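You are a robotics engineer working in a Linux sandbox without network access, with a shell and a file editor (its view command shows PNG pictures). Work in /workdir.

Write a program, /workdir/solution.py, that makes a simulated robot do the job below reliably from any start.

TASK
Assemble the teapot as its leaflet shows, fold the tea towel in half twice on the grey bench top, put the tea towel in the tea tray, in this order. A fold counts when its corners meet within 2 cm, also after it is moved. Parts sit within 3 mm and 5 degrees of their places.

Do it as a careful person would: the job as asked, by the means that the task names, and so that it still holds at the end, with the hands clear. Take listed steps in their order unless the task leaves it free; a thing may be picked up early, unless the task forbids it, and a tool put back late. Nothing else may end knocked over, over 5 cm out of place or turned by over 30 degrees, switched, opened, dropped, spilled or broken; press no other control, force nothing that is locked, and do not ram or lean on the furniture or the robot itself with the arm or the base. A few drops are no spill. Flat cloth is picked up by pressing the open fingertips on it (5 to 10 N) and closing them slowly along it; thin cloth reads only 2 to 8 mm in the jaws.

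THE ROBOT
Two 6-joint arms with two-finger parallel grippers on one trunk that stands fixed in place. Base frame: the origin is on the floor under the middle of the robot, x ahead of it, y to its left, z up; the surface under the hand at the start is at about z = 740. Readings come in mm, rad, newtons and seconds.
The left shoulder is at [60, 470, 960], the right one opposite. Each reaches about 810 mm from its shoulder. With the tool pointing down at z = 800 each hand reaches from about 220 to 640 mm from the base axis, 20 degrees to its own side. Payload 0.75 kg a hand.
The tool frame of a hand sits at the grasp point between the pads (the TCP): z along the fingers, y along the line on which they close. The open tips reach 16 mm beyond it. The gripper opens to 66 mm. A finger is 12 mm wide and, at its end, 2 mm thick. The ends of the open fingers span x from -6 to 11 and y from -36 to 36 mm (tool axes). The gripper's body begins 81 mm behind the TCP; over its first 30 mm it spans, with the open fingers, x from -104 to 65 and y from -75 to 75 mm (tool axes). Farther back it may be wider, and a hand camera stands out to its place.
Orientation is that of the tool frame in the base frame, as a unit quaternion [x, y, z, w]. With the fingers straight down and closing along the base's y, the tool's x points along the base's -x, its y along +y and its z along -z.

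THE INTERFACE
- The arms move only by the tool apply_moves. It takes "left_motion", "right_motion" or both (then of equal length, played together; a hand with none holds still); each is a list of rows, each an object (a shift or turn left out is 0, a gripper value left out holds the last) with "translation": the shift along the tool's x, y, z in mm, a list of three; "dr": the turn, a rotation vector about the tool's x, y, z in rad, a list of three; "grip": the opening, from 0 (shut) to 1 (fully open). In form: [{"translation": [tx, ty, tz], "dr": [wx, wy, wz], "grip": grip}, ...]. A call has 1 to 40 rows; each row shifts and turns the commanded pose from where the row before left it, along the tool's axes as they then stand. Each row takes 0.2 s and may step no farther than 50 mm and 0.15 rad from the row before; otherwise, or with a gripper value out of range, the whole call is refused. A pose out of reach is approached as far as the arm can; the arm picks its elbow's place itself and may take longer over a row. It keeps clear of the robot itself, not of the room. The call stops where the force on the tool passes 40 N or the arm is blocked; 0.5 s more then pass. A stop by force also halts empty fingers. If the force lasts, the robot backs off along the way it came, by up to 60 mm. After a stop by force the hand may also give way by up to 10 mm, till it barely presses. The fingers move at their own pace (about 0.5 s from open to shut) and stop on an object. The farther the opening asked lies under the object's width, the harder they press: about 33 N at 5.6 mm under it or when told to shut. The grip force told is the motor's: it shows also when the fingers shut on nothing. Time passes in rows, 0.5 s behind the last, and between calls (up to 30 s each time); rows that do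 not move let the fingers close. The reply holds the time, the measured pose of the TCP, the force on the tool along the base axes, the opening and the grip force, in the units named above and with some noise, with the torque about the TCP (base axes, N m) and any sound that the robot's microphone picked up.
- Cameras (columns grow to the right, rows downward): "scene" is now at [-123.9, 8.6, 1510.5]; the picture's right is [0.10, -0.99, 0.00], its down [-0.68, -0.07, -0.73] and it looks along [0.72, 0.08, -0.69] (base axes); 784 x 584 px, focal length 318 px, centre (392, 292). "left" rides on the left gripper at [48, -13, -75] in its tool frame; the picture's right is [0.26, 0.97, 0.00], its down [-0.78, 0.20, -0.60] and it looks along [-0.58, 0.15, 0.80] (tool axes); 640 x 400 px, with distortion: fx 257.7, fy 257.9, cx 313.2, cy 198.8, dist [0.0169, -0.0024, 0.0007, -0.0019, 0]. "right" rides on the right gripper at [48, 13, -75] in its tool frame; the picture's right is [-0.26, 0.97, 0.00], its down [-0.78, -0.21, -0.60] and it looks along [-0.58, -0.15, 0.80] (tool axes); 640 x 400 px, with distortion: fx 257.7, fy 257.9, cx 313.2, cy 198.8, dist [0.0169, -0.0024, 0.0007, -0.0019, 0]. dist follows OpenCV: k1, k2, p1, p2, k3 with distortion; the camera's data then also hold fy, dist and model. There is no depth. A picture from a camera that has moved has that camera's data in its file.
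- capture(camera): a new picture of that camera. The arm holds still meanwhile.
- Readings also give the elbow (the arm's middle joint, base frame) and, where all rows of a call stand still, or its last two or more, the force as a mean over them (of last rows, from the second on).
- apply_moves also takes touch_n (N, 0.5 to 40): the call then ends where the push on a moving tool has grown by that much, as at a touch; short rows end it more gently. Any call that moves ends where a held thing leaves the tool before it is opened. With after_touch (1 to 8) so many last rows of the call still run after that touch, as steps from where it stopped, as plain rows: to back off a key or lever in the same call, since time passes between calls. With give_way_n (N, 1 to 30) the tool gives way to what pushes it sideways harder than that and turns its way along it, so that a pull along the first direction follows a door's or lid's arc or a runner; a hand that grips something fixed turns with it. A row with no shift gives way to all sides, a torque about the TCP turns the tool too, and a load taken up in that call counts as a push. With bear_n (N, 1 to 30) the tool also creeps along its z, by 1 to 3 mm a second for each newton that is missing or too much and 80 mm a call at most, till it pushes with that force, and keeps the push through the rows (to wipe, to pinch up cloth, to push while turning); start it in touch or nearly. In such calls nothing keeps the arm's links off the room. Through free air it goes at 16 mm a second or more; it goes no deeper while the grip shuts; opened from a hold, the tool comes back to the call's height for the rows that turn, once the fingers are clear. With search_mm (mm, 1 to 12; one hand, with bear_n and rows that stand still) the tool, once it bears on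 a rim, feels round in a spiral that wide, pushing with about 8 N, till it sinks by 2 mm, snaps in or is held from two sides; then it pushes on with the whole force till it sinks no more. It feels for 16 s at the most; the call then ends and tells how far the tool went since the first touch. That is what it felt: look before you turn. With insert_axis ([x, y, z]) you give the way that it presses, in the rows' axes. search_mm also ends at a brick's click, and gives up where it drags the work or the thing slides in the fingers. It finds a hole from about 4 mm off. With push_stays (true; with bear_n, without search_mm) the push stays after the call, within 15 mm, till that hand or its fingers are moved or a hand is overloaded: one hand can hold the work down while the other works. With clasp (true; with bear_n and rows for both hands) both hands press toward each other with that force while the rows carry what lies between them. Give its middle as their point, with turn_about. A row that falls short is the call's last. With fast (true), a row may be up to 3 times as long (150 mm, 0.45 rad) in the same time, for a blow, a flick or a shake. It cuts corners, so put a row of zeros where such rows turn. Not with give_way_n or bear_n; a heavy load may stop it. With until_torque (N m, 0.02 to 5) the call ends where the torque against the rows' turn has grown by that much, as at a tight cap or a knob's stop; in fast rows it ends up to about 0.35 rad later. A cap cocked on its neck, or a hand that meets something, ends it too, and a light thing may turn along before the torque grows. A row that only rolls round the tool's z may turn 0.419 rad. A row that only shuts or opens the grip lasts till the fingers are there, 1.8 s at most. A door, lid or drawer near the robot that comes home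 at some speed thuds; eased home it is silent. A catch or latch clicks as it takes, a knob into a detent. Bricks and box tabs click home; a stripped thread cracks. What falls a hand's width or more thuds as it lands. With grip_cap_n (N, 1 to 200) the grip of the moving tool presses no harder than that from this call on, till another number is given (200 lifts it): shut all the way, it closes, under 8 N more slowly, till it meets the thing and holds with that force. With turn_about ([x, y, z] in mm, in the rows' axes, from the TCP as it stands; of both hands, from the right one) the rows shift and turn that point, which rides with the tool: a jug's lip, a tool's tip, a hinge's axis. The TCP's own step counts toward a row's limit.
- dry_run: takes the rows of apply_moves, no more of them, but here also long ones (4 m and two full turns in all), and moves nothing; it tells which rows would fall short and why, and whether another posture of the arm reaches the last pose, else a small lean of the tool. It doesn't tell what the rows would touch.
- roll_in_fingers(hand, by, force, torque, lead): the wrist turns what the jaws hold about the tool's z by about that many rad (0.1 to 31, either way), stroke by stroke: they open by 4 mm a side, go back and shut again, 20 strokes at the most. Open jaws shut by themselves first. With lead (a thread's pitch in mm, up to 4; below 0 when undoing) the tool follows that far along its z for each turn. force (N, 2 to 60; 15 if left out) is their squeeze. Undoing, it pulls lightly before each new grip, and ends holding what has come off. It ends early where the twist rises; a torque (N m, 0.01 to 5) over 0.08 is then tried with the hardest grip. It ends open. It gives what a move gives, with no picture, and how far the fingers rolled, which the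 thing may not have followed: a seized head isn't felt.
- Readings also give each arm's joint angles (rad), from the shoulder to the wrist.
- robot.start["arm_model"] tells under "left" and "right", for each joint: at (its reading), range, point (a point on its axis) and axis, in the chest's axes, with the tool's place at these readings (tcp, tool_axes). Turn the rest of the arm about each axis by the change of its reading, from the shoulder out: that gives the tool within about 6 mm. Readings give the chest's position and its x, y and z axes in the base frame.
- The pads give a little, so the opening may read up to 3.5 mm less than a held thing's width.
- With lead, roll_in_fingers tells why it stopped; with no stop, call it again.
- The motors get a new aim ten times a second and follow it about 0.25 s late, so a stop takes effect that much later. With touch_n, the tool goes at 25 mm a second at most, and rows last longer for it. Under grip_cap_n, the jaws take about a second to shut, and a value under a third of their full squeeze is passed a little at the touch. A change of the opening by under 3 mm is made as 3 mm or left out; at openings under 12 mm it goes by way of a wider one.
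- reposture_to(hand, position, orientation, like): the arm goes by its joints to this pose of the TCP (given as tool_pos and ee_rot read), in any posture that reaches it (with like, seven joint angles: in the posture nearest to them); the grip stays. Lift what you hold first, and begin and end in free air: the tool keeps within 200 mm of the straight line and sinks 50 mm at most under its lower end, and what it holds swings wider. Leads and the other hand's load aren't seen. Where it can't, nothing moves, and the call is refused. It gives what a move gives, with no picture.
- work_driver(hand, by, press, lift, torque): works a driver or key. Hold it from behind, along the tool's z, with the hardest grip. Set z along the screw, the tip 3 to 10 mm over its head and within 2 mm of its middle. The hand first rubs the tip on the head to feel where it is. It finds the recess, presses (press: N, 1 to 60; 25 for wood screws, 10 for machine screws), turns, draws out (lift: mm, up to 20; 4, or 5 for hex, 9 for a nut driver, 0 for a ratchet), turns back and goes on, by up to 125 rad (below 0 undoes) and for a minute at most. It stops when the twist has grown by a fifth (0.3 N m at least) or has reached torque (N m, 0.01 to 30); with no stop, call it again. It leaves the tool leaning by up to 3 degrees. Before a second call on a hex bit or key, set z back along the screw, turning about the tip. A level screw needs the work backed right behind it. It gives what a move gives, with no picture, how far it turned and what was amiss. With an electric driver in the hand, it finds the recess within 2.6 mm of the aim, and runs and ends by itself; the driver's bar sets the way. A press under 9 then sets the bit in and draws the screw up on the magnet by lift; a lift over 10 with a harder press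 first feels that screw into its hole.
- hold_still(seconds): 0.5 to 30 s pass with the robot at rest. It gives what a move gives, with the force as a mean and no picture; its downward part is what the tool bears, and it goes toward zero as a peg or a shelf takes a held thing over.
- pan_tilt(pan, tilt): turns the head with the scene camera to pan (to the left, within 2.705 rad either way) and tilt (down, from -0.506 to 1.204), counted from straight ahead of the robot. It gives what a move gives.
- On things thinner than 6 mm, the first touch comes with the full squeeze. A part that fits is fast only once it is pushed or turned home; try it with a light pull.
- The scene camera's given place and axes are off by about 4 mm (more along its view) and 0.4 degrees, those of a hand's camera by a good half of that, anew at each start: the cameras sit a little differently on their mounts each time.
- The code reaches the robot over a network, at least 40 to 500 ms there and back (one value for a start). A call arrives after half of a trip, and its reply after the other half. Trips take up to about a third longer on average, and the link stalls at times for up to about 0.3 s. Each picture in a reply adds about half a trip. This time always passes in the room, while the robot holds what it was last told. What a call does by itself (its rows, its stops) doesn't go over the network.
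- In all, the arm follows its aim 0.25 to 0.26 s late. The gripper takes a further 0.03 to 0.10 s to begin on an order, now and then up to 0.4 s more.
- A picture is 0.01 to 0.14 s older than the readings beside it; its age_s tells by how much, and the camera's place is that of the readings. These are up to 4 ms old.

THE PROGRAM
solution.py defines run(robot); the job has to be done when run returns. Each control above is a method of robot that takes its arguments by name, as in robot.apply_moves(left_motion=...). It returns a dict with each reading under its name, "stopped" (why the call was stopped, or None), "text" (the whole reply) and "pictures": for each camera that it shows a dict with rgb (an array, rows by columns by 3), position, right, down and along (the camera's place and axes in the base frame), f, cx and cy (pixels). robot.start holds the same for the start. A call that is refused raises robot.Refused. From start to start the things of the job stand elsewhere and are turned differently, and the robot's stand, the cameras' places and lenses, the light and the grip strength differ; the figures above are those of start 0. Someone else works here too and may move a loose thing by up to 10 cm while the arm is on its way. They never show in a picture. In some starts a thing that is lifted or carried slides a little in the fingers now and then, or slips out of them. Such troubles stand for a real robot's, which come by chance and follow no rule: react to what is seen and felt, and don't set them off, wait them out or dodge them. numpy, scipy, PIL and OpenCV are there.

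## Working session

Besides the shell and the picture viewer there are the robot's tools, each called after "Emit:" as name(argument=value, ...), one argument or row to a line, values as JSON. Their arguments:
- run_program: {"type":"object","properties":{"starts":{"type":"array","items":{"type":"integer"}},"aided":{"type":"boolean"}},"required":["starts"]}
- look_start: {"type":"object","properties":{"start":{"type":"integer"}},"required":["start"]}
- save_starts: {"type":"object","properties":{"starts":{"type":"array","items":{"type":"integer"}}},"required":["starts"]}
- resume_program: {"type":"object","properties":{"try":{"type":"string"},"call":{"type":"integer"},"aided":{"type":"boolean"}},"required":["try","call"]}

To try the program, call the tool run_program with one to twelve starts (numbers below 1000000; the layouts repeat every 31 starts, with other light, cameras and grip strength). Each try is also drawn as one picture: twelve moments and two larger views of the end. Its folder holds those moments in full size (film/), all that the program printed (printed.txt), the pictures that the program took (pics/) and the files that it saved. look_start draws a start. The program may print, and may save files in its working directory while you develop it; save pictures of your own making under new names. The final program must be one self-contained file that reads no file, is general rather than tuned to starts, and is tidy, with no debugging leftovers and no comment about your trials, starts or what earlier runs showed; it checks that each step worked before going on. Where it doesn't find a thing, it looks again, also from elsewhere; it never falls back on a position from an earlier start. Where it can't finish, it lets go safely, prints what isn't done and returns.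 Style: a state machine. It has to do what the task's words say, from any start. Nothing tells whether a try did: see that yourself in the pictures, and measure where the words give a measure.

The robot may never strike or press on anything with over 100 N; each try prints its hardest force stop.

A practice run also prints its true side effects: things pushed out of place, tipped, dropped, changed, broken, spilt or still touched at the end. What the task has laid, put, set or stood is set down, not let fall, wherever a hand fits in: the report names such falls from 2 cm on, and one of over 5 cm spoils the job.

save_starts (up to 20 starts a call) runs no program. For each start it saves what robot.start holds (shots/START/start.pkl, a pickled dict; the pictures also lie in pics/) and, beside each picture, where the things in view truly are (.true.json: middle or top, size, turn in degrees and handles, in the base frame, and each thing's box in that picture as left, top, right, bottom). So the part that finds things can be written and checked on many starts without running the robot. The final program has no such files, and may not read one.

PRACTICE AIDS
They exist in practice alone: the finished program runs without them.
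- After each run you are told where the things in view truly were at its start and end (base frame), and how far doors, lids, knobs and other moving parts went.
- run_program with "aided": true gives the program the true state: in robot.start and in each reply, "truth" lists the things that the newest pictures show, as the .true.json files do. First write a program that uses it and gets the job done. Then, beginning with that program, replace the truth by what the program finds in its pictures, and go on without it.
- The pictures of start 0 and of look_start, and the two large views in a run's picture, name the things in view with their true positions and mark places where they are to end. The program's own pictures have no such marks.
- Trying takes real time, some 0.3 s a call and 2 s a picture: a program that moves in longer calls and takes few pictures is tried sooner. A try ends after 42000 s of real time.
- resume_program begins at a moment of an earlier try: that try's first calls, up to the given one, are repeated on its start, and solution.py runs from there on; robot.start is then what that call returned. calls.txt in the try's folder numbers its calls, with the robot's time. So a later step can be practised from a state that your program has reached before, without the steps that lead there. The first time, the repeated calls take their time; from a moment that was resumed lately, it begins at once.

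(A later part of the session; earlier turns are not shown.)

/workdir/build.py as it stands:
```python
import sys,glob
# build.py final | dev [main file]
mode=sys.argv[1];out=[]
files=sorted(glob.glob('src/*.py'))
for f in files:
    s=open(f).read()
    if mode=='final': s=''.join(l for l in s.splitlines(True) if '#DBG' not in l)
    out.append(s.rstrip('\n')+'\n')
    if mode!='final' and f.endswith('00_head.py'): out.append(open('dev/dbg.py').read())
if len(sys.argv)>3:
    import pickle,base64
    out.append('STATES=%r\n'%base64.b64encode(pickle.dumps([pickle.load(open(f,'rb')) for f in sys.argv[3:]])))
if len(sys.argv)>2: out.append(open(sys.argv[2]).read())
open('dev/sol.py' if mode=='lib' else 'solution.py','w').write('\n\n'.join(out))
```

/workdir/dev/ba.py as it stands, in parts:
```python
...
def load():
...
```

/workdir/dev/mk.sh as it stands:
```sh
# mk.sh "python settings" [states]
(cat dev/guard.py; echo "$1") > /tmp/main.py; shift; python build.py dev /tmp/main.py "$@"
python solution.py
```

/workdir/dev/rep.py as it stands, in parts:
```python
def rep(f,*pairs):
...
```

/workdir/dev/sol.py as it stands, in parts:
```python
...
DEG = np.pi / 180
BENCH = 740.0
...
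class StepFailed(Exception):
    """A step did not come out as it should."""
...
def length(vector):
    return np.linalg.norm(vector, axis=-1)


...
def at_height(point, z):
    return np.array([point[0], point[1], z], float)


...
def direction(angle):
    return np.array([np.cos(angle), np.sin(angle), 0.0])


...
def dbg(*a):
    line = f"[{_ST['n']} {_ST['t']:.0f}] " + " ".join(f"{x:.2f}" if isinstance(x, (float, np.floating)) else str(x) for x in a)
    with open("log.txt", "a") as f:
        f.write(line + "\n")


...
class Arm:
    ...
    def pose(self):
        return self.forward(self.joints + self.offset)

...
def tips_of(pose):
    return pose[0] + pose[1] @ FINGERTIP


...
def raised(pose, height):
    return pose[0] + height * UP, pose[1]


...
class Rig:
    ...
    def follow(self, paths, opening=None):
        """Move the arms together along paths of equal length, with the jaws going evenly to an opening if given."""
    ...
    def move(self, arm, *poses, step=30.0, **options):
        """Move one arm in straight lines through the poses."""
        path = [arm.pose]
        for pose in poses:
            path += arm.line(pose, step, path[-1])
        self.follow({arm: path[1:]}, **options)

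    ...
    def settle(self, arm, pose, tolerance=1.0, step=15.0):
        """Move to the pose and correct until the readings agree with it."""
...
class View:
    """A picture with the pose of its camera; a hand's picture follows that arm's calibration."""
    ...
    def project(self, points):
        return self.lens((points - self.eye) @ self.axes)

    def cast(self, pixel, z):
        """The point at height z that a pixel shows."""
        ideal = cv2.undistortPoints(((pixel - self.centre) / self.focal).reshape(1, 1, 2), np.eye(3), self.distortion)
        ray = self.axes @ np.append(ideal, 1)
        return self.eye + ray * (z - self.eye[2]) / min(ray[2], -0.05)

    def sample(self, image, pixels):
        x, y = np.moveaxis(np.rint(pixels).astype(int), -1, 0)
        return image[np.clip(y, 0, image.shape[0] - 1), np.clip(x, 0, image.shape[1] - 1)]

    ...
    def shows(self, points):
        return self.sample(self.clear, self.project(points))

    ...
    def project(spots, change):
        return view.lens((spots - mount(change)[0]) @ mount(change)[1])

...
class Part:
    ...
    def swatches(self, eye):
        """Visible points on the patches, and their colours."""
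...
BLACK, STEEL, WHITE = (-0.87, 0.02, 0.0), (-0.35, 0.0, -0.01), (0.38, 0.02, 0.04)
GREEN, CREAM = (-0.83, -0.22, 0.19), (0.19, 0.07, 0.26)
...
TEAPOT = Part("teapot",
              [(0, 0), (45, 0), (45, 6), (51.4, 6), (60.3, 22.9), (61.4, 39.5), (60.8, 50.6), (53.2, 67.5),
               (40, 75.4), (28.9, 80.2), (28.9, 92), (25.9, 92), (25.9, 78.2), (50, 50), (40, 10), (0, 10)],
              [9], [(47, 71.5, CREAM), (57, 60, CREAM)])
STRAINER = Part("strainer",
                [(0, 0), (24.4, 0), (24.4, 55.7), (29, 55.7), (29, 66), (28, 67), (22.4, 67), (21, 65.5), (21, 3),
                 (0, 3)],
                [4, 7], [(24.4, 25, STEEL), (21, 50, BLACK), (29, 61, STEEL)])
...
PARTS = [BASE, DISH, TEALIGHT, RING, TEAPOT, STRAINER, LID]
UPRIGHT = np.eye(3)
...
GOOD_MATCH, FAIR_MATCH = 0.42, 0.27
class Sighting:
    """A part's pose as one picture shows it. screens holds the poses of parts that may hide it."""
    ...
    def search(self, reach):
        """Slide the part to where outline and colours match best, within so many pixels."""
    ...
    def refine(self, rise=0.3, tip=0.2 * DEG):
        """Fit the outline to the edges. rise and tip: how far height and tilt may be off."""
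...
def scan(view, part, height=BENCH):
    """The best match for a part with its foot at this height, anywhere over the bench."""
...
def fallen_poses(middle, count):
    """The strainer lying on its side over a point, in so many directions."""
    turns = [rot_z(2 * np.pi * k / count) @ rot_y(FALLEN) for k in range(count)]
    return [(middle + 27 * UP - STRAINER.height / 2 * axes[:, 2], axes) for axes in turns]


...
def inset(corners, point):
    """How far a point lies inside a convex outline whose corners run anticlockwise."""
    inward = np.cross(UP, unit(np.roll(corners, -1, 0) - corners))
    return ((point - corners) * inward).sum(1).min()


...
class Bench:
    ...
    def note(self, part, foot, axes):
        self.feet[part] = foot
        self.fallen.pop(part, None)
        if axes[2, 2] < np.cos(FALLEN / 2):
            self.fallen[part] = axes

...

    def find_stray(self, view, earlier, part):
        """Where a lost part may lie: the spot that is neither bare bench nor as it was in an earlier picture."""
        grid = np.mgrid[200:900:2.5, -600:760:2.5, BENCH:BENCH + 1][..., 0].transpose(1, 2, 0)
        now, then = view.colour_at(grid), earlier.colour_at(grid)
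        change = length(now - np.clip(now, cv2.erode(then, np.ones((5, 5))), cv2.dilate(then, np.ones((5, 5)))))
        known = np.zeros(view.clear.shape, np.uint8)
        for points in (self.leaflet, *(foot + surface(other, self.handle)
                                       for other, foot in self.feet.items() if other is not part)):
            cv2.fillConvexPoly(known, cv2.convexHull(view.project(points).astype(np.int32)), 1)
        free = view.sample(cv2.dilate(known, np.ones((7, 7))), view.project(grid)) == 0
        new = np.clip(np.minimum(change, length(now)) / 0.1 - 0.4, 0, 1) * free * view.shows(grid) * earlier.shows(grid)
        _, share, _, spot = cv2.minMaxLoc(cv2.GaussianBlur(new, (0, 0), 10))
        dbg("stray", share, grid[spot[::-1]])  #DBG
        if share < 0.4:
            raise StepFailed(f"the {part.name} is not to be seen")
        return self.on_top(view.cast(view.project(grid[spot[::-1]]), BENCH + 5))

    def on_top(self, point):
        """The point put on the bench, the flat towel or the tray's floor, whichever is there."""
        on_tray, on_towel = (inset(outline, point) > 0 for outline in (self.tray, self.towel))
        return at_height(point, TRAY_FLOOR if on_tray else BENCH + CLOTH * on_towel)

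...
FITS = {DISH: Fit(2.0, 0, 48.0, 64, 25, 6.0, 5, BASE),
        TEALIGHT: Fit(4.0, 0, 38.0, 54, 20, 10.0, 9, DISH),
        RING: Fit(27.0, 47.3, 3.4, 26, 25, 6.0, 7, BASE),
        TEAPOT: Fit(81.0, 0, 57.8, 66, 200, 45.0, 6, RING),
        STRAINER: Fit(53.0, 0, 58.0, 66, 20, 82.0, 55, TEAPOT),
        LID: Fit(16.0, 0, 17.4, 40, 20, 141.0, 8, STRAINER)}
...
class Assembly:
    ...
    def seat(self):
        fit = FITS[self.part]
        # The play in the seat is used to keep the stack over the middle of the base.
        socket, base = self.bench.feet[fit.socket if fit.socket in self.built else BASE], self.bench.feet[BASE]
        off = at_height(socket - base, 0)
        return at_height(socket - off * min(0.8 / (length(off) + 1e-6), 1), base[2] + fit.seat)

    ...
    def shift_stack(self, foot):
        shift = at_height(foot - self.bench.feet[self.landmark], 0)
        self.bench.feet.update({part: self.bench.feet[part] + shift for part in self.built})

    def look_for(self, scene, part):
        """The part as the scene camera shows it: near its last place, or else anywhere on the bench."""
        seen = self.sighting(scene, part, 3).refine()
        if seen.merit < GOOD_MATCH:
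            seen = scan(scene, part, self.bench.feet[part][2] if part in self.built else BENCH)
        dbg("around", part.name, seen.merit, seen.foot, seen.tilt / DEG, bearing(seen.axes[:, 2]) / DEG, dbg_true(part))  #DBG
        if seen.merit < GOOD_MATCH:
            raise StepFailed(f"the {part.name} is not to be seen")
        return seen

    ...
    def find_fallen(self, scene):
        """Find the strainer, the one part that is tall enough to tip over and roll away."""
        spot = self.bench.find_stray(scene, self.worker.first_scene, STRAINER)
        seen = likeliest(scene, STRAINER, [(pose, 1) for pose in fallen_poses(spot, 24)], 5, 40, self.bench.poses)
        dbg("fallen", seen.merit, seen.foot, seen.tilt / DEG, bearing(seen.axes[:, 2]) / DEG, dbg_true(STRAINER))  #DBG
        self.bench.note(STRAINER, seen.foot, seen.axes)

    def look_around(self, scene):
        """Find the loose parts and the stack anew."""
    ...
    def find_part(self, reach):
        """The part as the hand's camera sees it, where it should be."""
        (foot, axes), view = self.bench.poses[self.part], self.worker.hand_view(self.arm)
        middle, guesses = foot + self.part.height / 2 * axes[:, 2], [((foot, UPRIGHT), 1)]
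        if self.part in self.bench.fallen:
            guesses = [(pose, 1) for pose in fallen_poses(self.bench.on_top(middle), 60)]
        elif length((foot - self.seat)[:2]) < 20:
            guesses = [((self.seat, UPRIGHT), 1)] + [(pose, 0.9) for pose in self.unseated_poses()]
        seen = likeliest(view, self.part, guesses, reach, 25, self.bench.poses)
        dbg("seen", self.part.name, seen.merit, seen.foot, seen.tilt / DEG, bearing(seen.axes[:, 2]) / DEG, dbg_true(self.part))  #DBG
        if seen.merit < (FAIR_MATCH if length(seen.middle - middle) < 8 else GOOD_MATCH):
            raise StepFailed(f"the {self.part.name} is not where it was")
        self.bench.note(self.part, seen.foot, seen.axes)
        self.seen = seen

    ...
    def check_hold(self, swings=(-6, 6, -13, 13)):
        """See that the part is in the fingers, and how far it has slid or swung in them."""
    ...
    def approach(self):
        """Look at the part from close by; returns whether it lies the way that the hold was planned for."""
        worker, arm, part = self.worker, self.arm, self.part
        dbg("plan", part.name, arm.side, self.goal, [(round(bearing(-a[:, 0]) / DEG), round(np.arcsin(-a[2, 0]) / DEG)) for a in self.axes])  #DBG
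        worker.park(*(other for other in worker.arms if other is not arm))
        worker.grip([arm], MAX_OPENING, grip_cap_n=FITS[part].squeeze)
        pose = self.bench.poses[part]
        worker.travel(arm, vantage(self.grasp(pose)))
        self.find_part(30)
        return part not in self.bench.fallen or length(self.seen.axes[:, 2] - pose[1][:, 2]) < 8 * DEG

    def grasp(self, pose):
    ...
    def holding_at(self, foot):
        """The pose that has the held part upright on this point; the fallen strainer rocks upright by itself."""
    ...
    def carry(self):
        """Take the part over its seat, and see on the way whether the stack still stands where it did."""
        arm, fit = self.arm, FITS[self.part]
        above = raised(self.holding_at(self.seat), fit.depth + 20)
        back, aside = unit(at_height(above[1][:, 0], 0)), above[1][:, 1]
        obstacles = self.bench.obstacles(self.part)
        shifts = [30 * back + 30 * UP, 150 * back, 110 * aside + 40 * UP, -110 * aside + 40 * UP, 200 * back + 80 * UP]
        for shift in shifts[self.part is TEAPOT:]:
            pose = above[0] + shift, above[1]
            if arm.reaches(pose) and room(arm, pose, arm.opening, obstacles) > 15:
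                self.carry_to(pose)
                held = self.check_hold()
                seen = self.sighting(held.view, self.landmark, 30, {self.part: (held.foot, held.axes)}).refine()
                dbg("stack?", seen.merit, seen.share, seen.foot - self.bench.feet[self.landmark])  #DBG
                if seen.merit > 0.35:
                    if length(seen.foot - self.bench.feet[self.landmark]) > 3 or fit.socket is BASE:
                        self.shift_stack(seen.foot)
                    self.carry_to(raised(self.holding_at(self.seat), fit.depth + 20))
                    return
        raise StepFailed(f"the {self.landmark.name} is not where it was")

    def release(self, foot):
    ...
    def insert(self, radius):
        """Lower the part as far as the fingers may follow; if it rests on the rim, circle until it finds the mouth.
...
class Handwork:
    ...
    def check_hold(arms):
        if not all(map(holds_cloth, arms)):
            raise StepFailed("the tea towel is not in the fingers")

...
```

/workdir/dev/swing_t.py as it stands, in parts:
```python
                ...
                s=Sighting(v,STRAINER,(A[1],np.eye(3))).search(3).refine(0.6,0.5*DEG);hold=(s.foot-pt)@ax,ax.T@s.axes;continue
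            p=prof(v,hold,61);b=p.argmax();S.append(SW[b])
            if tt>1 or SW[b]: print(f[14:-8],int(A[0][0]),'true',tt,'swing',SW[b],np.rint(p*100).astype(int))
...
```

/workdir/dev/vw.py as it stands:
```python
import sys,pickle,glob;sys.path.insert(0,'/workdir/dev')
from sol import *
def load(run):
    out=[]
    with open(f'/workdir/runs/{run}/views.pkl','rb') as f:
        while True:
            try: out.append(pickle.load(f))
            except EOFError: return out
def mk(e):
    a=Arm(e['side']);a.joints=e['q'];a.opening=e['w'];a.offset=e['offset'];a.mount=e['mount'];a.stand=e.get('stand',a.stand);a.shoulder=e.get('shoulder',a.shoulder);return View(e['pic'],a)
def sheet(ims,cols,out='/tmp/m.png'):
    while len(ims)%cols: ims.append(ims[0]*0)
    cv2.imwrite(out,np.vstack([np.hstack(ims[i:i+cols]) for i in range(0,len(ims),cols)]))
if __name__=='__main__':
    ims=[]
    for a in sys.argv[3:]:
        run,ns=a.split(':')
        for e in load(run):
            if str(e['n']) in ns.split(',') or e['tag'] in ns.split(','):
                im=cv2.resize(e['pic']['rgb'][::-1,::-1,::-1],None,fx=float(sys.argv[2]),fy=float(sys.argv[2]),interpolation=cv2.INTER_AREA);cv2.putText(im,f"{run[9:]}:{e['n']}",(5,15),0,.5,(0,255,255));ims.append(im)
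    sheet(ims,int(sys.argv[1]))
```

```bash
cd /workdir && cat dev/sv.py | head -30; cat > dev/steel_t.py <<'E'
import sys;sys.path.insert(0,'/workdir/dev')
import sol,glob,json,re,pickle;from sol import *
from PIL import Image
sol.dbg=lambda *a:None
np.set_printoptions(precision=2,suppress=True,linewidth=200)
def view(f):
    j=json.load(open(f[:-3]+'json'));j['rgb']=np.array(Image.open(f).convert('RGB'));return View(j)
V={'old':STRAINER.patches,'nowall':[(21,50,BLACK),(29,61,STEEL)],'top':[(21,50,BLACK),(25,67,(-0.1,0,0))],'top+collar':[(21,50,BLACK),(25,67,(-0.1,0,0)),(29,61,STEEL)]}
F=[f'/workdir/shots/{i}/pics/000_scene.png' for i in range(0,40,3)]+sorted(glob.glob('/workdir/runs/077_start289/pics/*scene.png'))[3:8]
for f in F:
    v=view(f);row=[]
    for k,p in V.items():
        STRAINER.patches=p
        cells=np.mgrid[230:880:80,-720:900:100,740:740.5].reshape(3,-1).T
        reaches=(60*v.focal[0]/np.maximum((cells-v.eye)@v.axes[:,2],300)).astype(int)
        found=sorted([Sighting(v,STRAINER,(c,UPRIGHT)).search(r) for c,r,s in zip(cells,reaches,v.shows(cells)) if s],key=lambda s:-s.merit)
        found=sorted([s.search(2).refine() for s in found[:10]],key=lambda s:-s.merit);b=found[0]
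        o=[s for s in found if length(s.foot-b.foot)>30][0]
        row.append(f'{k} {b.merit:.2f} {b.foot[:2].round()} / {o.merit:.2f} {o.foot[0]:.0f}')
    cols=[]
    for p in [(24.4,25),(21,50),(29,61),(25,67)]:
        STRAINER.patches=[(*p,STEEL)];pts=STRAINER.swatches(v.eye-b.foot)[0]+b.foot;cols.append(v.sample(v.colour,v.project(pts)).mean(0))
    print(f[15:28],' | '.join(row),np.array(cols)[:,:2].ravel())
E
python dev/steel_t.py
```

```text
import sys;sys.path.insert(0,'/workdir/dev')
from hv import *
def first_state(d):
    st=sorted(glob.glob(d+'/state*.pkl'),key=lambda f:int(re.findall(r'\d+',f)[-1]));return pickle.load(open(st[0],'rb'))
class W(Worker):
    def __init__(self,s):
        self.left,self.right=self.arms=Arm('left'),Arm('right');self.bench=b=Bench();vars(b).update(s['rest']);b.feet={p:s['feet'][p.name] for p in PARTS};self.paths=[]
        for a in self.arms:
            p=np.array([230,660*a.sign,1060.]);a.joints=a.inverse((p,a.facing(p)))
    def follow(self,paths,opening=None):
        for a,p in paths.items(): self.paths.append((a,p));a.joints=a.inverse(p[-1])
    def picture(self,c): return None
    def press(self,*a): pass
def survey(d,attempt=0):
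    w=W(first_state(d))
    for arm in w.arms:
        t=sorted(w.bench.feet.values(), key=lambda foot: length(foot - arm.shoulder))[:3+attempt]
        w.survey_pictures(arm,t,(35-20*attempt)*DEG)
    return w
if __name__=='__main__':
  for d in sys.argv[1:]:
    w=survey(d);print(d)
    for a,p in w.paths[:2]:
        for i,x in enumerate(p):
            if i%2==0 or i==len(p)-1: print(' ',i,(a.inverse(x)/DEG).round().astype(int),round(length((x[0]-a.shoulder)[:2])),round(x[0][2]),a.reaches(x))
0/pics/000_sc old 0.69 [496. 680.] / 0.35 619 | nowall 0.67 [496. 680.] / 0.34 619 | top 0.68 [496. 680.] / 0.36 619 | top+collar 0.68 [496. 680.] / 0.38 619 [-0.33 -0.01 -1.08  0.   -0.23 -0.   -0.2   0.01]
3/pics/000_sc old 0.60 [590. 235.] / 0.31 664 | nowall 0.59 [590. 235.] / 0.33 524 | top 0.57 [590. 235.] / 0.34 524 | top+collar 0.58 [590. 235.] / 0.36 524 [-0.35 -0.   -0.93 -0.01 -0.25  0.   -0.05  0.01]
6/pics/000_sc old 0.60 [555. 310.] / 0.32 635 | nowall 0.58 [555. 310.] / 0.33 516 | top 0.62 [555. 310.] / 0.32 512 | top+collar 0.61 [555. 310.] / 0.34 512 [-0.41  0.01 -0.95  0.   -0.34  0.04 -0.09  0.01]
9/pics/000_sc old 0.70 [509. 438.] / 0.35 587 | nowall 0.68 [509. 438.] / 0.34 587 | top 0.70 [509. 438.] / 0.35 581 | top+collar 0.70 [509. 438.] / 0.35 587 [-0.37 -0.01 -0.84 -0.   -0.25  0.   -0.16  0.01]
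12/pics/000_s old 0.72 [455. 530.] / 0.36 446 | nowall 0.71 [455. 530.] / 0.35 446 | top 0.71 [455. 530.] / 0.35 559 | top+collar 0.71 [455. 530.] / 0.38 559 [-0.31 -0.   -0.76 -0.01 -0.25  0.01 -0.1   0.02]
15/pics/000_s old 0.67 [412. 530.] / 0.34 409 | nowall 0.66 [412. 530.] / 0.35 409 | top 0.64 [412. 530.] / 0.32 637 | top+collar 0.64 [412. 530.] / 0.32 637 [-0.3  -0.01 -0.9  -0.01 -0.21 -0.   -0.05  0.02]
18/pics/000_s old 0.68 [357. 532.] / 0.34 348 | nowall 0.67 [357. 532.] / 0.34 348 | top 0.65 [357. 532.] / 0.35 347 | top+collar 0.66 [357. 532.] / 0.37 348 [-0.36 -0.01 -0.9  -0.   -0.26 -0.   -0.12  0.02]
21/pics/000_s old 0.66 [541. 608.] / 0.31 603 | nowall 0.63 [541. 608.] / 0.32 708 | top 0.64 [541. 608.] / 0.34 548 | top+collar 0.65 [541. 608.] / 0.35 598 [-0.37 -0.01 -0.91  0.01 -0.25  0.01 -0.07  0.01]
24/pics/000_s old 0.68 [492. 525.] / 0.31 533 | nowall 0.67 [492. 525.] / 0.34 533 | top 0.67 [492. 525.] / 0.37 531 | top+collar 0.67 [492. 525.] / 0.38 533 [-0.36 -0.01 -0.87 -0.01 -0.25  0.   -0.12  0.01]
27/pics/000_s old 0.66 [463. 460.] / 0.31 601 | nowall 0.65 [463. 460.] / 0.31 426 | top 0.65 [463. 460.] / 0.31 634 | top+collar 0.65 [463. 460.] / 0.31 634 [-0.39 -0.01 -0.88  0.   -0.24  0.   -0.13  0.02]
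30/pics/000_s old 0.34 [ 591. -109.] / 0.32 652 | nowall 0.36 [ 652. -195.] / 0.35 591 | top 0.36 [ 591. -109.] / 0.33 527 | top+collar 0.38 [ 591. -109.] / 0.33 527 [ 0.24  0.   -0.82 -0.19 -0.08 -0.01 -0.4  -0.06]
33/pics/000_s old 0.57 [443. 471.] / 0.36 572 | nowall 0.56 [443. 471.] / 0.35 572 | top 0.57 [443. 471.] / 0.37 577 | top+collar 0.57 [443. 471.] / 0.39 577 [-0.37 -0.01 -0.91 -0.   -0.28  0.01 -0.17  0.01]
36/pics/000_s old 0.66 [463. 497.] / 0.36 635 | nowall 0.65 [463. 497.] / 0.35 635 | top 0.65 [463. 497.] / 0.35 633 | top+collar 0.65 [463. 497.] / 0.37 634 [-0.36 -0.01 -0.91 -0.   -0.28 -0.01 -0.14  0.01]
39/pics/000_s old 0.57 [611. 267.] / 0.35 632 | nowall 0.55 [611. 267.] / 0.34 632 | top 0.54 [612. 267.] / 0.35 633 | top+collar 0.55 [612. 267.] / 0.37 633 [-0.31  0.   -0.69 -0.01 -0.31  0.01 -0.05  0.02]
77_start289/p old 0.35 [416. 298.] / 0.33 293 | nowall 0.38 [293.   2.] / 0.32 416 | top 0.59 [290.   2.] / 0.27 503 | top+collar 0.51 [290.   2.] / 0.30 499 [-0.54  0.61 -0.35  0.02 -0.35  0.43 -0.1   0.09]
77_start289/p old 0.41 [418. 300.] / 0.37 294 | nowall 0.45 [294.   1.] / 0.37 418 | top 0.62 [289.   1.] / 0.31 410 | top+collar 0.55 [289.   1.] / 0.35 412 [-0.54  0.6  -0.37  0.02 -0.4   0.46 -0.1   0.09]
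77_start289/p old 0.36 [294.   2.] / 0.34 498 | nowall 0.41 [294.   2.] / 0.30 498 | top 0.60 [290.   2.] / 0.26 498 | top+collar 0.52 [290.   2.] / 0.30 498 [-0.54  0.59 -0.39  0.03 -0.36  0.45 -0.11  0.1 ]
77_start289/p old 0.37 [293.   1.] / 0.35 496 | nowall 0.45 [293.   1.] / 0.34 496 | top 0.60 [288.   1.] / 0.29 497 | top+collar 0.53 [288.   1.] / 0.31 496 [-0.55  0.61 -0.39  0.02 -0.41  0.47 -0.09  0.08]
77_start289/p old 0.39 [296.   2.] / 0.35 499 | nowall 0.47 [296.   2.] / 0.31 496 | top 0.64 [291.   2.] / 0.29 567 | top+collar 0.56 [291.   2.] / 0.31 499 [-0.54  0.62 -0.41  0.03 -0.43  0.52 -0.08  0.09]
```

```bash
cd /workdir && cat dev/rep.py && python - <<'E'
import sys;sys.path.insert(0,'dev')
from rep import rep
rep('30','BLACK, STEEL, WHITE = (-0.87, 0.02, 0.0), (-0.35, 0.0, -0.01), (0.38, 0.02, 0.04)\nGREEN, CREAM = (-0.83, -0.22, 0.19), (0.19, 0.07, 0.26)\n',
'BLACK, WHITE, GREEN, CREAM = (-0.87, 0.02, 0.0), (0.38, 0.02, 0.04), (-0.83, -0.22, 0.19), (0.19, 0.07, 0.26)\nSTEEL = -0.35, np.nan, -0.01    # It mirrors the towel, so its redness tells nothing.\n',
'misfit = length((view.sample(view.colour, spots) - colours[shown]) / spread)','misfit = length(np.nan_to_num(view.sample(view.colour, spots) - colours[shown]) / spread)')
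E
python build.py lib; sed -i "s/^V={.*/V={'old':STRAINER.patches,'top':STRAINER.patches+[(25,67,(-0.1,0,0))]}/" dev/steel_t.py; python dev/steel_t.py | cut -c1-110; sed 's/STRAINER/RING/g; s/(25,67,/(47.5,45,/' dev/steel_t.py > /tmp/ring_t.py; python /tmp/ring_t.py | cut -c1-110
```

```text
def rep(f,*pairs):
    f='/workdir/'+(f if '/' in f else __import__('glob').glob(f'/workdir/src/{f}*')[0][9:]);s=open(f).read()
    for a,b in zip(pairs[::2],pairs[1::2]):
        if '...' in a and a not in s:
            x,y=a.split('...');assert s.count(x)==1,(x,s.count(x));i=s.index(x);j=s.index(y,i+len(x)) if y else len(s);s=s[:i]+b+s[j:]
        else:
            assert s.count(a)==1,(a,s.count(a));s=s.replace(a,b)
    open(f,'w').write(s)
0/pics/000_sc old 0.69 [496. 680.] / 0.35 619 | top 0.69 [496. 680.] / 0.37 619 [-0.33 -0.01 -1.08  0.   -0.23
3/pics/000_sc old 0.60 [590. 235.] / 0.35 524 | top 0.59 [590. 235.] / 0.36 524 [-0.35 -0.   -0.93 -0.01 -0.25
6/pics/000_sc old 0.62 [555. 310.] / 0.35 512 | top 0.63 [555. 310.] / 0.35 512 [-0.41  0.01 -0.95  0.   -0.34
9/pics/000_sc old 0.70 [509. 438.] / 0.35 587 | top 0.71 [509. 438.] / 0.36 587 [-0.37 -0.01 -0.84 -0.   -0.25
12/pics/000_s old 0.72 [455. 530.] / 0.36 553 | top 0.72 [455. 530.] / 0.37 555 [-0.31 -0.   -0.76 -0.01 -0.25
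15/pics/000_s old 0.67 [412. 530.] / 0.34 409 | top 0.65 [412. 530.] / 0.32 637 [-0.3  -0.01 -0.9  -0.01 -0.21
18/pics/000_s old 0.68 [357. 532.] / 0.34 348 | top 0.67 [357. 532.] / 0.36 348 [-0.36 -0.01 -0.9  -0.   -0.26
21/pics/000_s old 0.66 [541. 608.] / 0.31 603 | top 0.66 [541. 608.] / 0.35 598 [-0.37 -0.01 -0.91  0.01 -0.25
24/pics/000_s old 0.68 [492. 525.] / 0.32 533 | top 0.68 [492. 525.] / 0.36 533 [-0.36 -0.01 -0.87 -0.01 -0.25
27/pics/000_s old 0.66 [463. 460.] / 0.31 601 | top 0.66 [463. 460.] / 0.31 634 [-0.39 -0.01 -0.88  0.   -0.24
30/pics/000_s old 0.34 [ 591. -109.] / 0.32 652 | top 0.36 [ 591. -109.] / 0.32 527 [ 0.24  0.   -0.82 -0.19 -
33/pics/000_s old 0.57 [443. 471.] / 0.36 572 | top 0.58 [443. 471.] / 0.37 576 [-0.37 -0.01 -0.91 -0.   -0.28
36/pics/000_s old 0.66 [463. 497.] / 0.36 635 | top 0.66 [463. 497.] / 0.37 634 [-0.36 -0.01 -0.91 -0.   -0.28
39/pics/000_s old 0.57 [611. 267.] / 0.35 632 | top 0.57 [612. 267.] / 0.37 633 [-0.31  0.   -0.69 -0.01 -0.31
77_start289/p old 0.64 [290.   2.] / 0.37 428 | top 0.63 [290.   2.] / 0.34 427 [-0.54  0.61 -0.35  0.02 -0.35
77_start289/p old 0.65 [289.   1.] / 0.42 418 | top 0.66 [289.   1.] / 0.36 418 [-0.54  0.6  -0.37  0.02 -0.4 
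77_start289/p old 0.65 [290.   2.] / 0.35 498 | top 0.64 [290.   2.] / 0.32 498 [-0.54  0.59 -0.39  0.03 -0.36
77_start289/p old 0.65 [289.   1.] / 0.36 496 | top 0.63 [289.   1.] / 0.34 496 [-0.55  0.61 -0.39  0.02 -0.39
77_start289/p old 0.67 [291.   2.] / 0.35 499 | top 0.67 [291.   2.] / 0.33 499 [-0.54  0.62 -0.41  0.03 -0.43
0/pics/000_sc old 0.50 [617. 580.] / 0.39 503 | top 0.48 [618. 581.] / 0.37 503 [-0.47 -0.01 -0.49 -0.01 -0.56
3/pics/000_sc old 0.65 [549. 445.] / 0.40 446 | top 0.64 [549. 445.] / 0.38 446 [-0.37 -0.01 -0.43 -0.02 -0.25
6/pics/000_sc old 0.66 [481. 555.] / 0.41 410 | top 0.65 [481. 555.] / 0.41 410 [-0.41 -0.01 -0.44 -0.02 -0.3 
9/pics/000_sc old 0.67 [693. 407.] / 0.45 502 | top 0.66 [693. 407.] / 0.42 502 [-0.43 -0.01 -0.45 -0.01 -0.23
12/pics/000_s old 0.60 [569. 578.] / 0.38 466 | top 0.59 [569. 578.] / 0.37 466 [-0.46 -0.01 -0.44 -0.01 -0.25
15/pics/000_s old 0.69 [563. 517.] / 0.42 435 | top 0.67 [563. 517.] / 0.39 435 [-0.48 -0.01 -0.47 -0.01 -0.3 
18/pics/000_s old 0.70 [498. 537.] / 0.42 475 | top 0.68 [498. 537.] / 0.39 475 [-0.37 -0.01 -0.41 -0.01 -0.22
21/pics/000_s old 0.42 [448. 416.] / 0.38 610 | top 0.41 [448. 416.] / 0.38 610 [-0.9   0.02 -0.91  0.02 -0.76
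24/pics/000_s old 0.40 [634. 374.] / 0.38 450 | top 0.37 [633. 373.] / 0.35 471 [-0.39 -0.01 -0.49 -0.01 -0.4 
27/pics/000_s old 0.56 [623. 304.] / 0.39 469 | top 0.54 [623. 304.] / 0.38 469 [-0.4  -0.01 -0.46 -0.01 -0.27
30/pics/000_s old 0.49 [669. 494.] / 0.35 428 | top 0.47 [669. 494.] / 0.35 441 [-0.4  -0.01 -0.41 -0.01 -0.31
33/pics/000_s old 0.66 [596. 520.] / 0.37 464 | top 0.64 [596. 520.] / 0.38 464 [-0.4  -0.01 -0.43 -0.02 -0.26
36/pics/000_s old 0.60 [590. 452.] / 0.40 962 | top 0.59 [590. 452.] / 0.42 962 [-0.45 -0.01 -0.47 -0.01 -0.31
39/pics/000_s old 0.71 [554. 464.] / 0.38 697 | top 0.69 [554. 464.] / 0.37 438 [-0.41 -0.01 -0.45 -0.01 -0.3 
77_start289/p old 0.65 [455. 306.] / 0.24 290 | top 0.69 [455. 306.] / 0.22 734 [-1.14  0.   -0.7   0.   -0.56
77_start289/p old 0.71 [454. 305.] / 0.25 290 | top 0.74 [454. 305.] / 0.22 390 [-1.07 -0.   -0.7   0.01 -0.56
77_start289/p old 0.26 [281.   6.] / 0.25 422 | top 0.22 [422. 292.] / 0.21 540 [-0.26  0.05  0.07  0.09  0.02
77_start289/p old 0.27 [420. 290.] / 0.24 278 | top 0.23 [420. 290.] / 0.22 540 [-0.29  0.06  0.06  0.09  0.  
77_start289/p old 0.26 [288.   1.] / 0.24 423 | top 0.21 [878. -48.] / 0.21 423 [-0.28  0.02 -0.26  0.04 -0.18
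```

```bash
cd /workdir && python - <<'E'
import sys;sys.path.insert(0,'dev')
from rep import rep
rep('30','def scan(view, part, height=BENCH):...def fallen_poses','')
rep('50','    def find_stray(','''    def scan(self, view, part, height=BENCH):
        """The best match for a part with its foot at this height, anywhere but in the leaflet's drawings."""
        cells = np.mgrid[230:880:80, -720:900:100, height:height + 0.5].reshape(3, -1).T
        reaches = (60 * view.focal[0] / np.maximum((cells - view.eye) @ view.axes[:, 2], 300)).astype(int)
        found = [Sighting(view, part, (cell, UPRIGHT)).search(reach)
                 for cell, reach, shown in zip(cells, reaches, view.shows(cells)) if shown]
        hidden = np.array([view.cast(pixel, BENCH) for pixel in view.project(self.leaflet)])
        found = sorted((seen for seen in found if inset(hidden, seen.foot) < 0), key=lambda seen: -seen.merit)
        return max((seen.search(2).refine() for seen in found[:4]), key=lambda seen: seen.merit)

    def find_stray(''')
rep('70','        found = [scan(scene, part) for part in PARTS]...        bench.feet = {s.part','''        if any(outline is None for outline in (bench.towel, bench.tray, bench.leaflet)):
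            raise StepFailed("the tea towel, the tea tray or the leaflet is not to be seen")
        found = [bench.scan(scene, part) for part in PARTS]
        missing = [s.part.name for s in found if s.merit < GOOD_MATCH]
        if missing:
            raise StepFailed("not to be seen: " + ", ".join(missing))
''')
rep('75','seen = scan(scene, part,','seen = self.bench.scan(scene, part,',
'''        self.bench.note(STRAINER, seen.foot, seen.axes)

    def look_around''','''        if seen.merit < FAIR_MATCH:
            raise StepFailed("the strainer is not to be seen")
        self.bench.note(STRAINER, seen.foot, seen.axes)

    def look_around''',
'''            guesses = [(pose, 1) for pose in fallen_poses(self.bench.on_top(middle), 60)]
''','''            spot = self.bench.on_top(middle)
            guesses = [(pose, 1) for pose in ((spot, UPRIGHT), *fallen_poses(spot, 60))]
''',
'''        return part not in self.bench.fallen or length(self.seen.axes[:, 2] - pose[1][:, 2]) < 8 * DEG
''','''        return length(self.seen.axes[:, 2] - pose[1][:, 2]) < (8 if part in self.bench.fallen else 30) * DEG
''')
E
grep -n "scan(" src/*.py dev/*.py | head -20
```

```text
src/50_bench.py:109:    def scan(self, view, part, height=BENCH):
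src/70_worker.py:88:        found = [bench.scan(scene, part) for part in PARTS]
src/75_assembly.py:45:            seen = self.bench.scan(scene, part, self.bench.feet[part][2] if part in self.built else BENCH)
dev/scan_t.py:7:        s=scan(v,p);t=T.get(p.name.split()[-1]);e=s.foot[:2]-t['centre'][:2]
dev/sol.py:794:def scan(view, part, height=BENCH):
dev/sol.py:1220:        found = [scan(scene, part) for part in PARTS]
dev/sol.py:1290:            seen = scan(scene, part, self.bench.feet[part][2] if part in self.built else BENCH)
```

```bash
cd /workdir/dev; for p in 53 57 65; do sed "s/prof(v,hold,61)/prof(v,hold,$p)/" swing_t.py > /tmp/swing_t.py; cp /tmp/swing_t.py swing_t2.py; echo pivot $p; python swing_t2.py 0 077_start291 | head -4;  python swing_t2.py 0 068_start234 | head -1; done
```

```text
pivot 53
077_start291 248 true 6 swing -12 [14 13 19 24 26 26 23 15 11 14 11  8 10  7  7  5  5]
077_start291 251 true 9 swing -9 [12 12 12 21 17 28 24 16 10 11 10  6  8  6  8  6  6]
077_start291 253 true 9 swing -9 [12 10 12 19 24 28 19 15 10 11 10 10  8  7  7  6  6]
077_start291 260 true 11 swing -12 [11 10 10 13 15 12 11 14 12 13  9  7  7  8  8  6  5]
068_start234 271 true 3 swing -3 [ 7  8  9 11 13 15 16 26 16 10 10  9  9  9  8  5  5]
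pivot 57
077_start291 248 true 6 swing -9 [15 17 21 25 26 29 22 17 11 15 11  9  8  7  8  7  6]
077_start291 251 true 9 swing -9 [18 17 17 22 19 30 25 17 10 12 10  9  8  7  9  7  6]
077_start291 253 true 9 swing -9 [18 18 14 23 23 29 22 16 10 12 11 10  8  8  9  7  5]
077_start291 260 true 11 swing -15 [14 13 16 21 18 16 13 14 12 13  9 10  8  9 10  7  6]
068_start234 271 true 3 swing -3 [ 8  8 12 13 16 15 17 27 16  9  8  9  9  9  7  8  7]
pivot 65
077_start291 248 true 6 swing -9 [12 12 15 13 15 22 21 17 11 15  8  9  8  8  9  8  7]
077_start291 251 true 9 swing -6 [12 12 14 14 17 17 19 18 10 12  9  9  8  9  8  7  7]
077_start291 253 true 9 swing -6 [13 12 15 15 17 17 20 18 10 13  9  9  9  9 10  7  7]
077_start291 260 true 11 swing -18 [13 14 18 14 14 14 15 14 12 13  9 11 10  7  7  8  5]
068_start234 271 true 3 swing -3 [10  9 11 11 14 13 15 28 16 10  9  6  7  7  6  6  6]
```

```bash
cd /workdir && python - <<'E'
import sys;sys.path.insert(0,'dev')
from rep import rep
rep('75','''                        self.shift_stack(seen.foot)
                    self.carry_to''','''                        self.shift_stack(seen.foot)
                    elif fit.socket is TEAPOT:
                        self.bench.feet[TEAPOT] = at_height(seen.foot, self.bench.feet[TEAPOT][2])
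                    self.carry_to''',
'    def insert(self, radius):...    def check_seat','''    def enter(self, foot, height, radius):
        """Lower the part to a height over this point; if it rests on the rim, circle until it finds the mouth.

        Returns how much too high it has stayed.
        """
        worker, arm = self.worker, self.arm
        point, axes = inside = raised(self.holding_at(foot), height)
        worker.settle(arm, raised(inside, FITS[self.part].depth + 3 - height), 1.0, 5)
        worker.move(arm, inside, step=2)
        dbg("lowered", arm.pose[0] - point, height, arm.force)  #DBG
        if arm.pose[0][2] > point[2] + 2:
            worker.follow({arm: [(point + radius * min(4 - 4 * t, 1) * direction(6 * np.pi * t), axes)
                                 for t in np.linspace(0, 1, 22)]})
            dbg("circled", arm.pose[0] - point, arm.force)  #DBG
        return arm.pose[0][2] - point[2]

    def insert(self, radius):
        """Lower the part into its seat as far as the fingers may follow; returns whether it was let go there."""
        worker, arm, fit = self.worker, self.arm, FITS[self.part]
        self.check_hold(swings=())      # The rim below could be taken for the foot of a part that has swung.
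        home, cocked = self.holding_at(self.seat), False
        lowest = max(self.seat[2] + fit.depth + 0.5 - tips_of(home)[2] + 6 * abs(home[1][2, 0]), 0)
        if self.part is STRAINER:
            # The teapot's mouth has no lead-in, and where the foot catches on it the strainer swings in the fingers.
            excess = self.enter(at_height(self.bench.feet[TEAPOT], self.seat[2]), fit.depth - 7, radius)
            cocked = self.check_hold(np.outer((-1, 1), np.arange(3, 22, 3)).ravel()).tilt > 5 * DEG
            entered = excess < 2.5 and not cocked
            if entered:
                worker.settle(arm, raised(home, fit.depth - 18), 4, 4)
                worker.settle(arm, raised(home, lowest), 4, 5)
        else:
            entered = self.enter(self.seat, lowest, radius) < (2.5 if radius < 2 else 14 - lowest)
        if entered:
            self.release(self.seat)
        else:
            worker.move(arm, raised(home, fit.depth + 20), step=4)
        if cocked:
            raise StepFailed("the strainer has swung in the fingers")
        return entered

''')
E
sh dev/mk.sh "END=3" && grep -n "END" dev/*.py build.py | head
```

```text
dev/dbg.py:98:    if globals().get("END"):
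dev/dbg.py:102:            if n <= END: raise KeyboardInterrupt
dev/sol.py:165:    if globals().get("END"):
dev/sol.py:169:            if n <= END: raise KeyboardInterrupt
```

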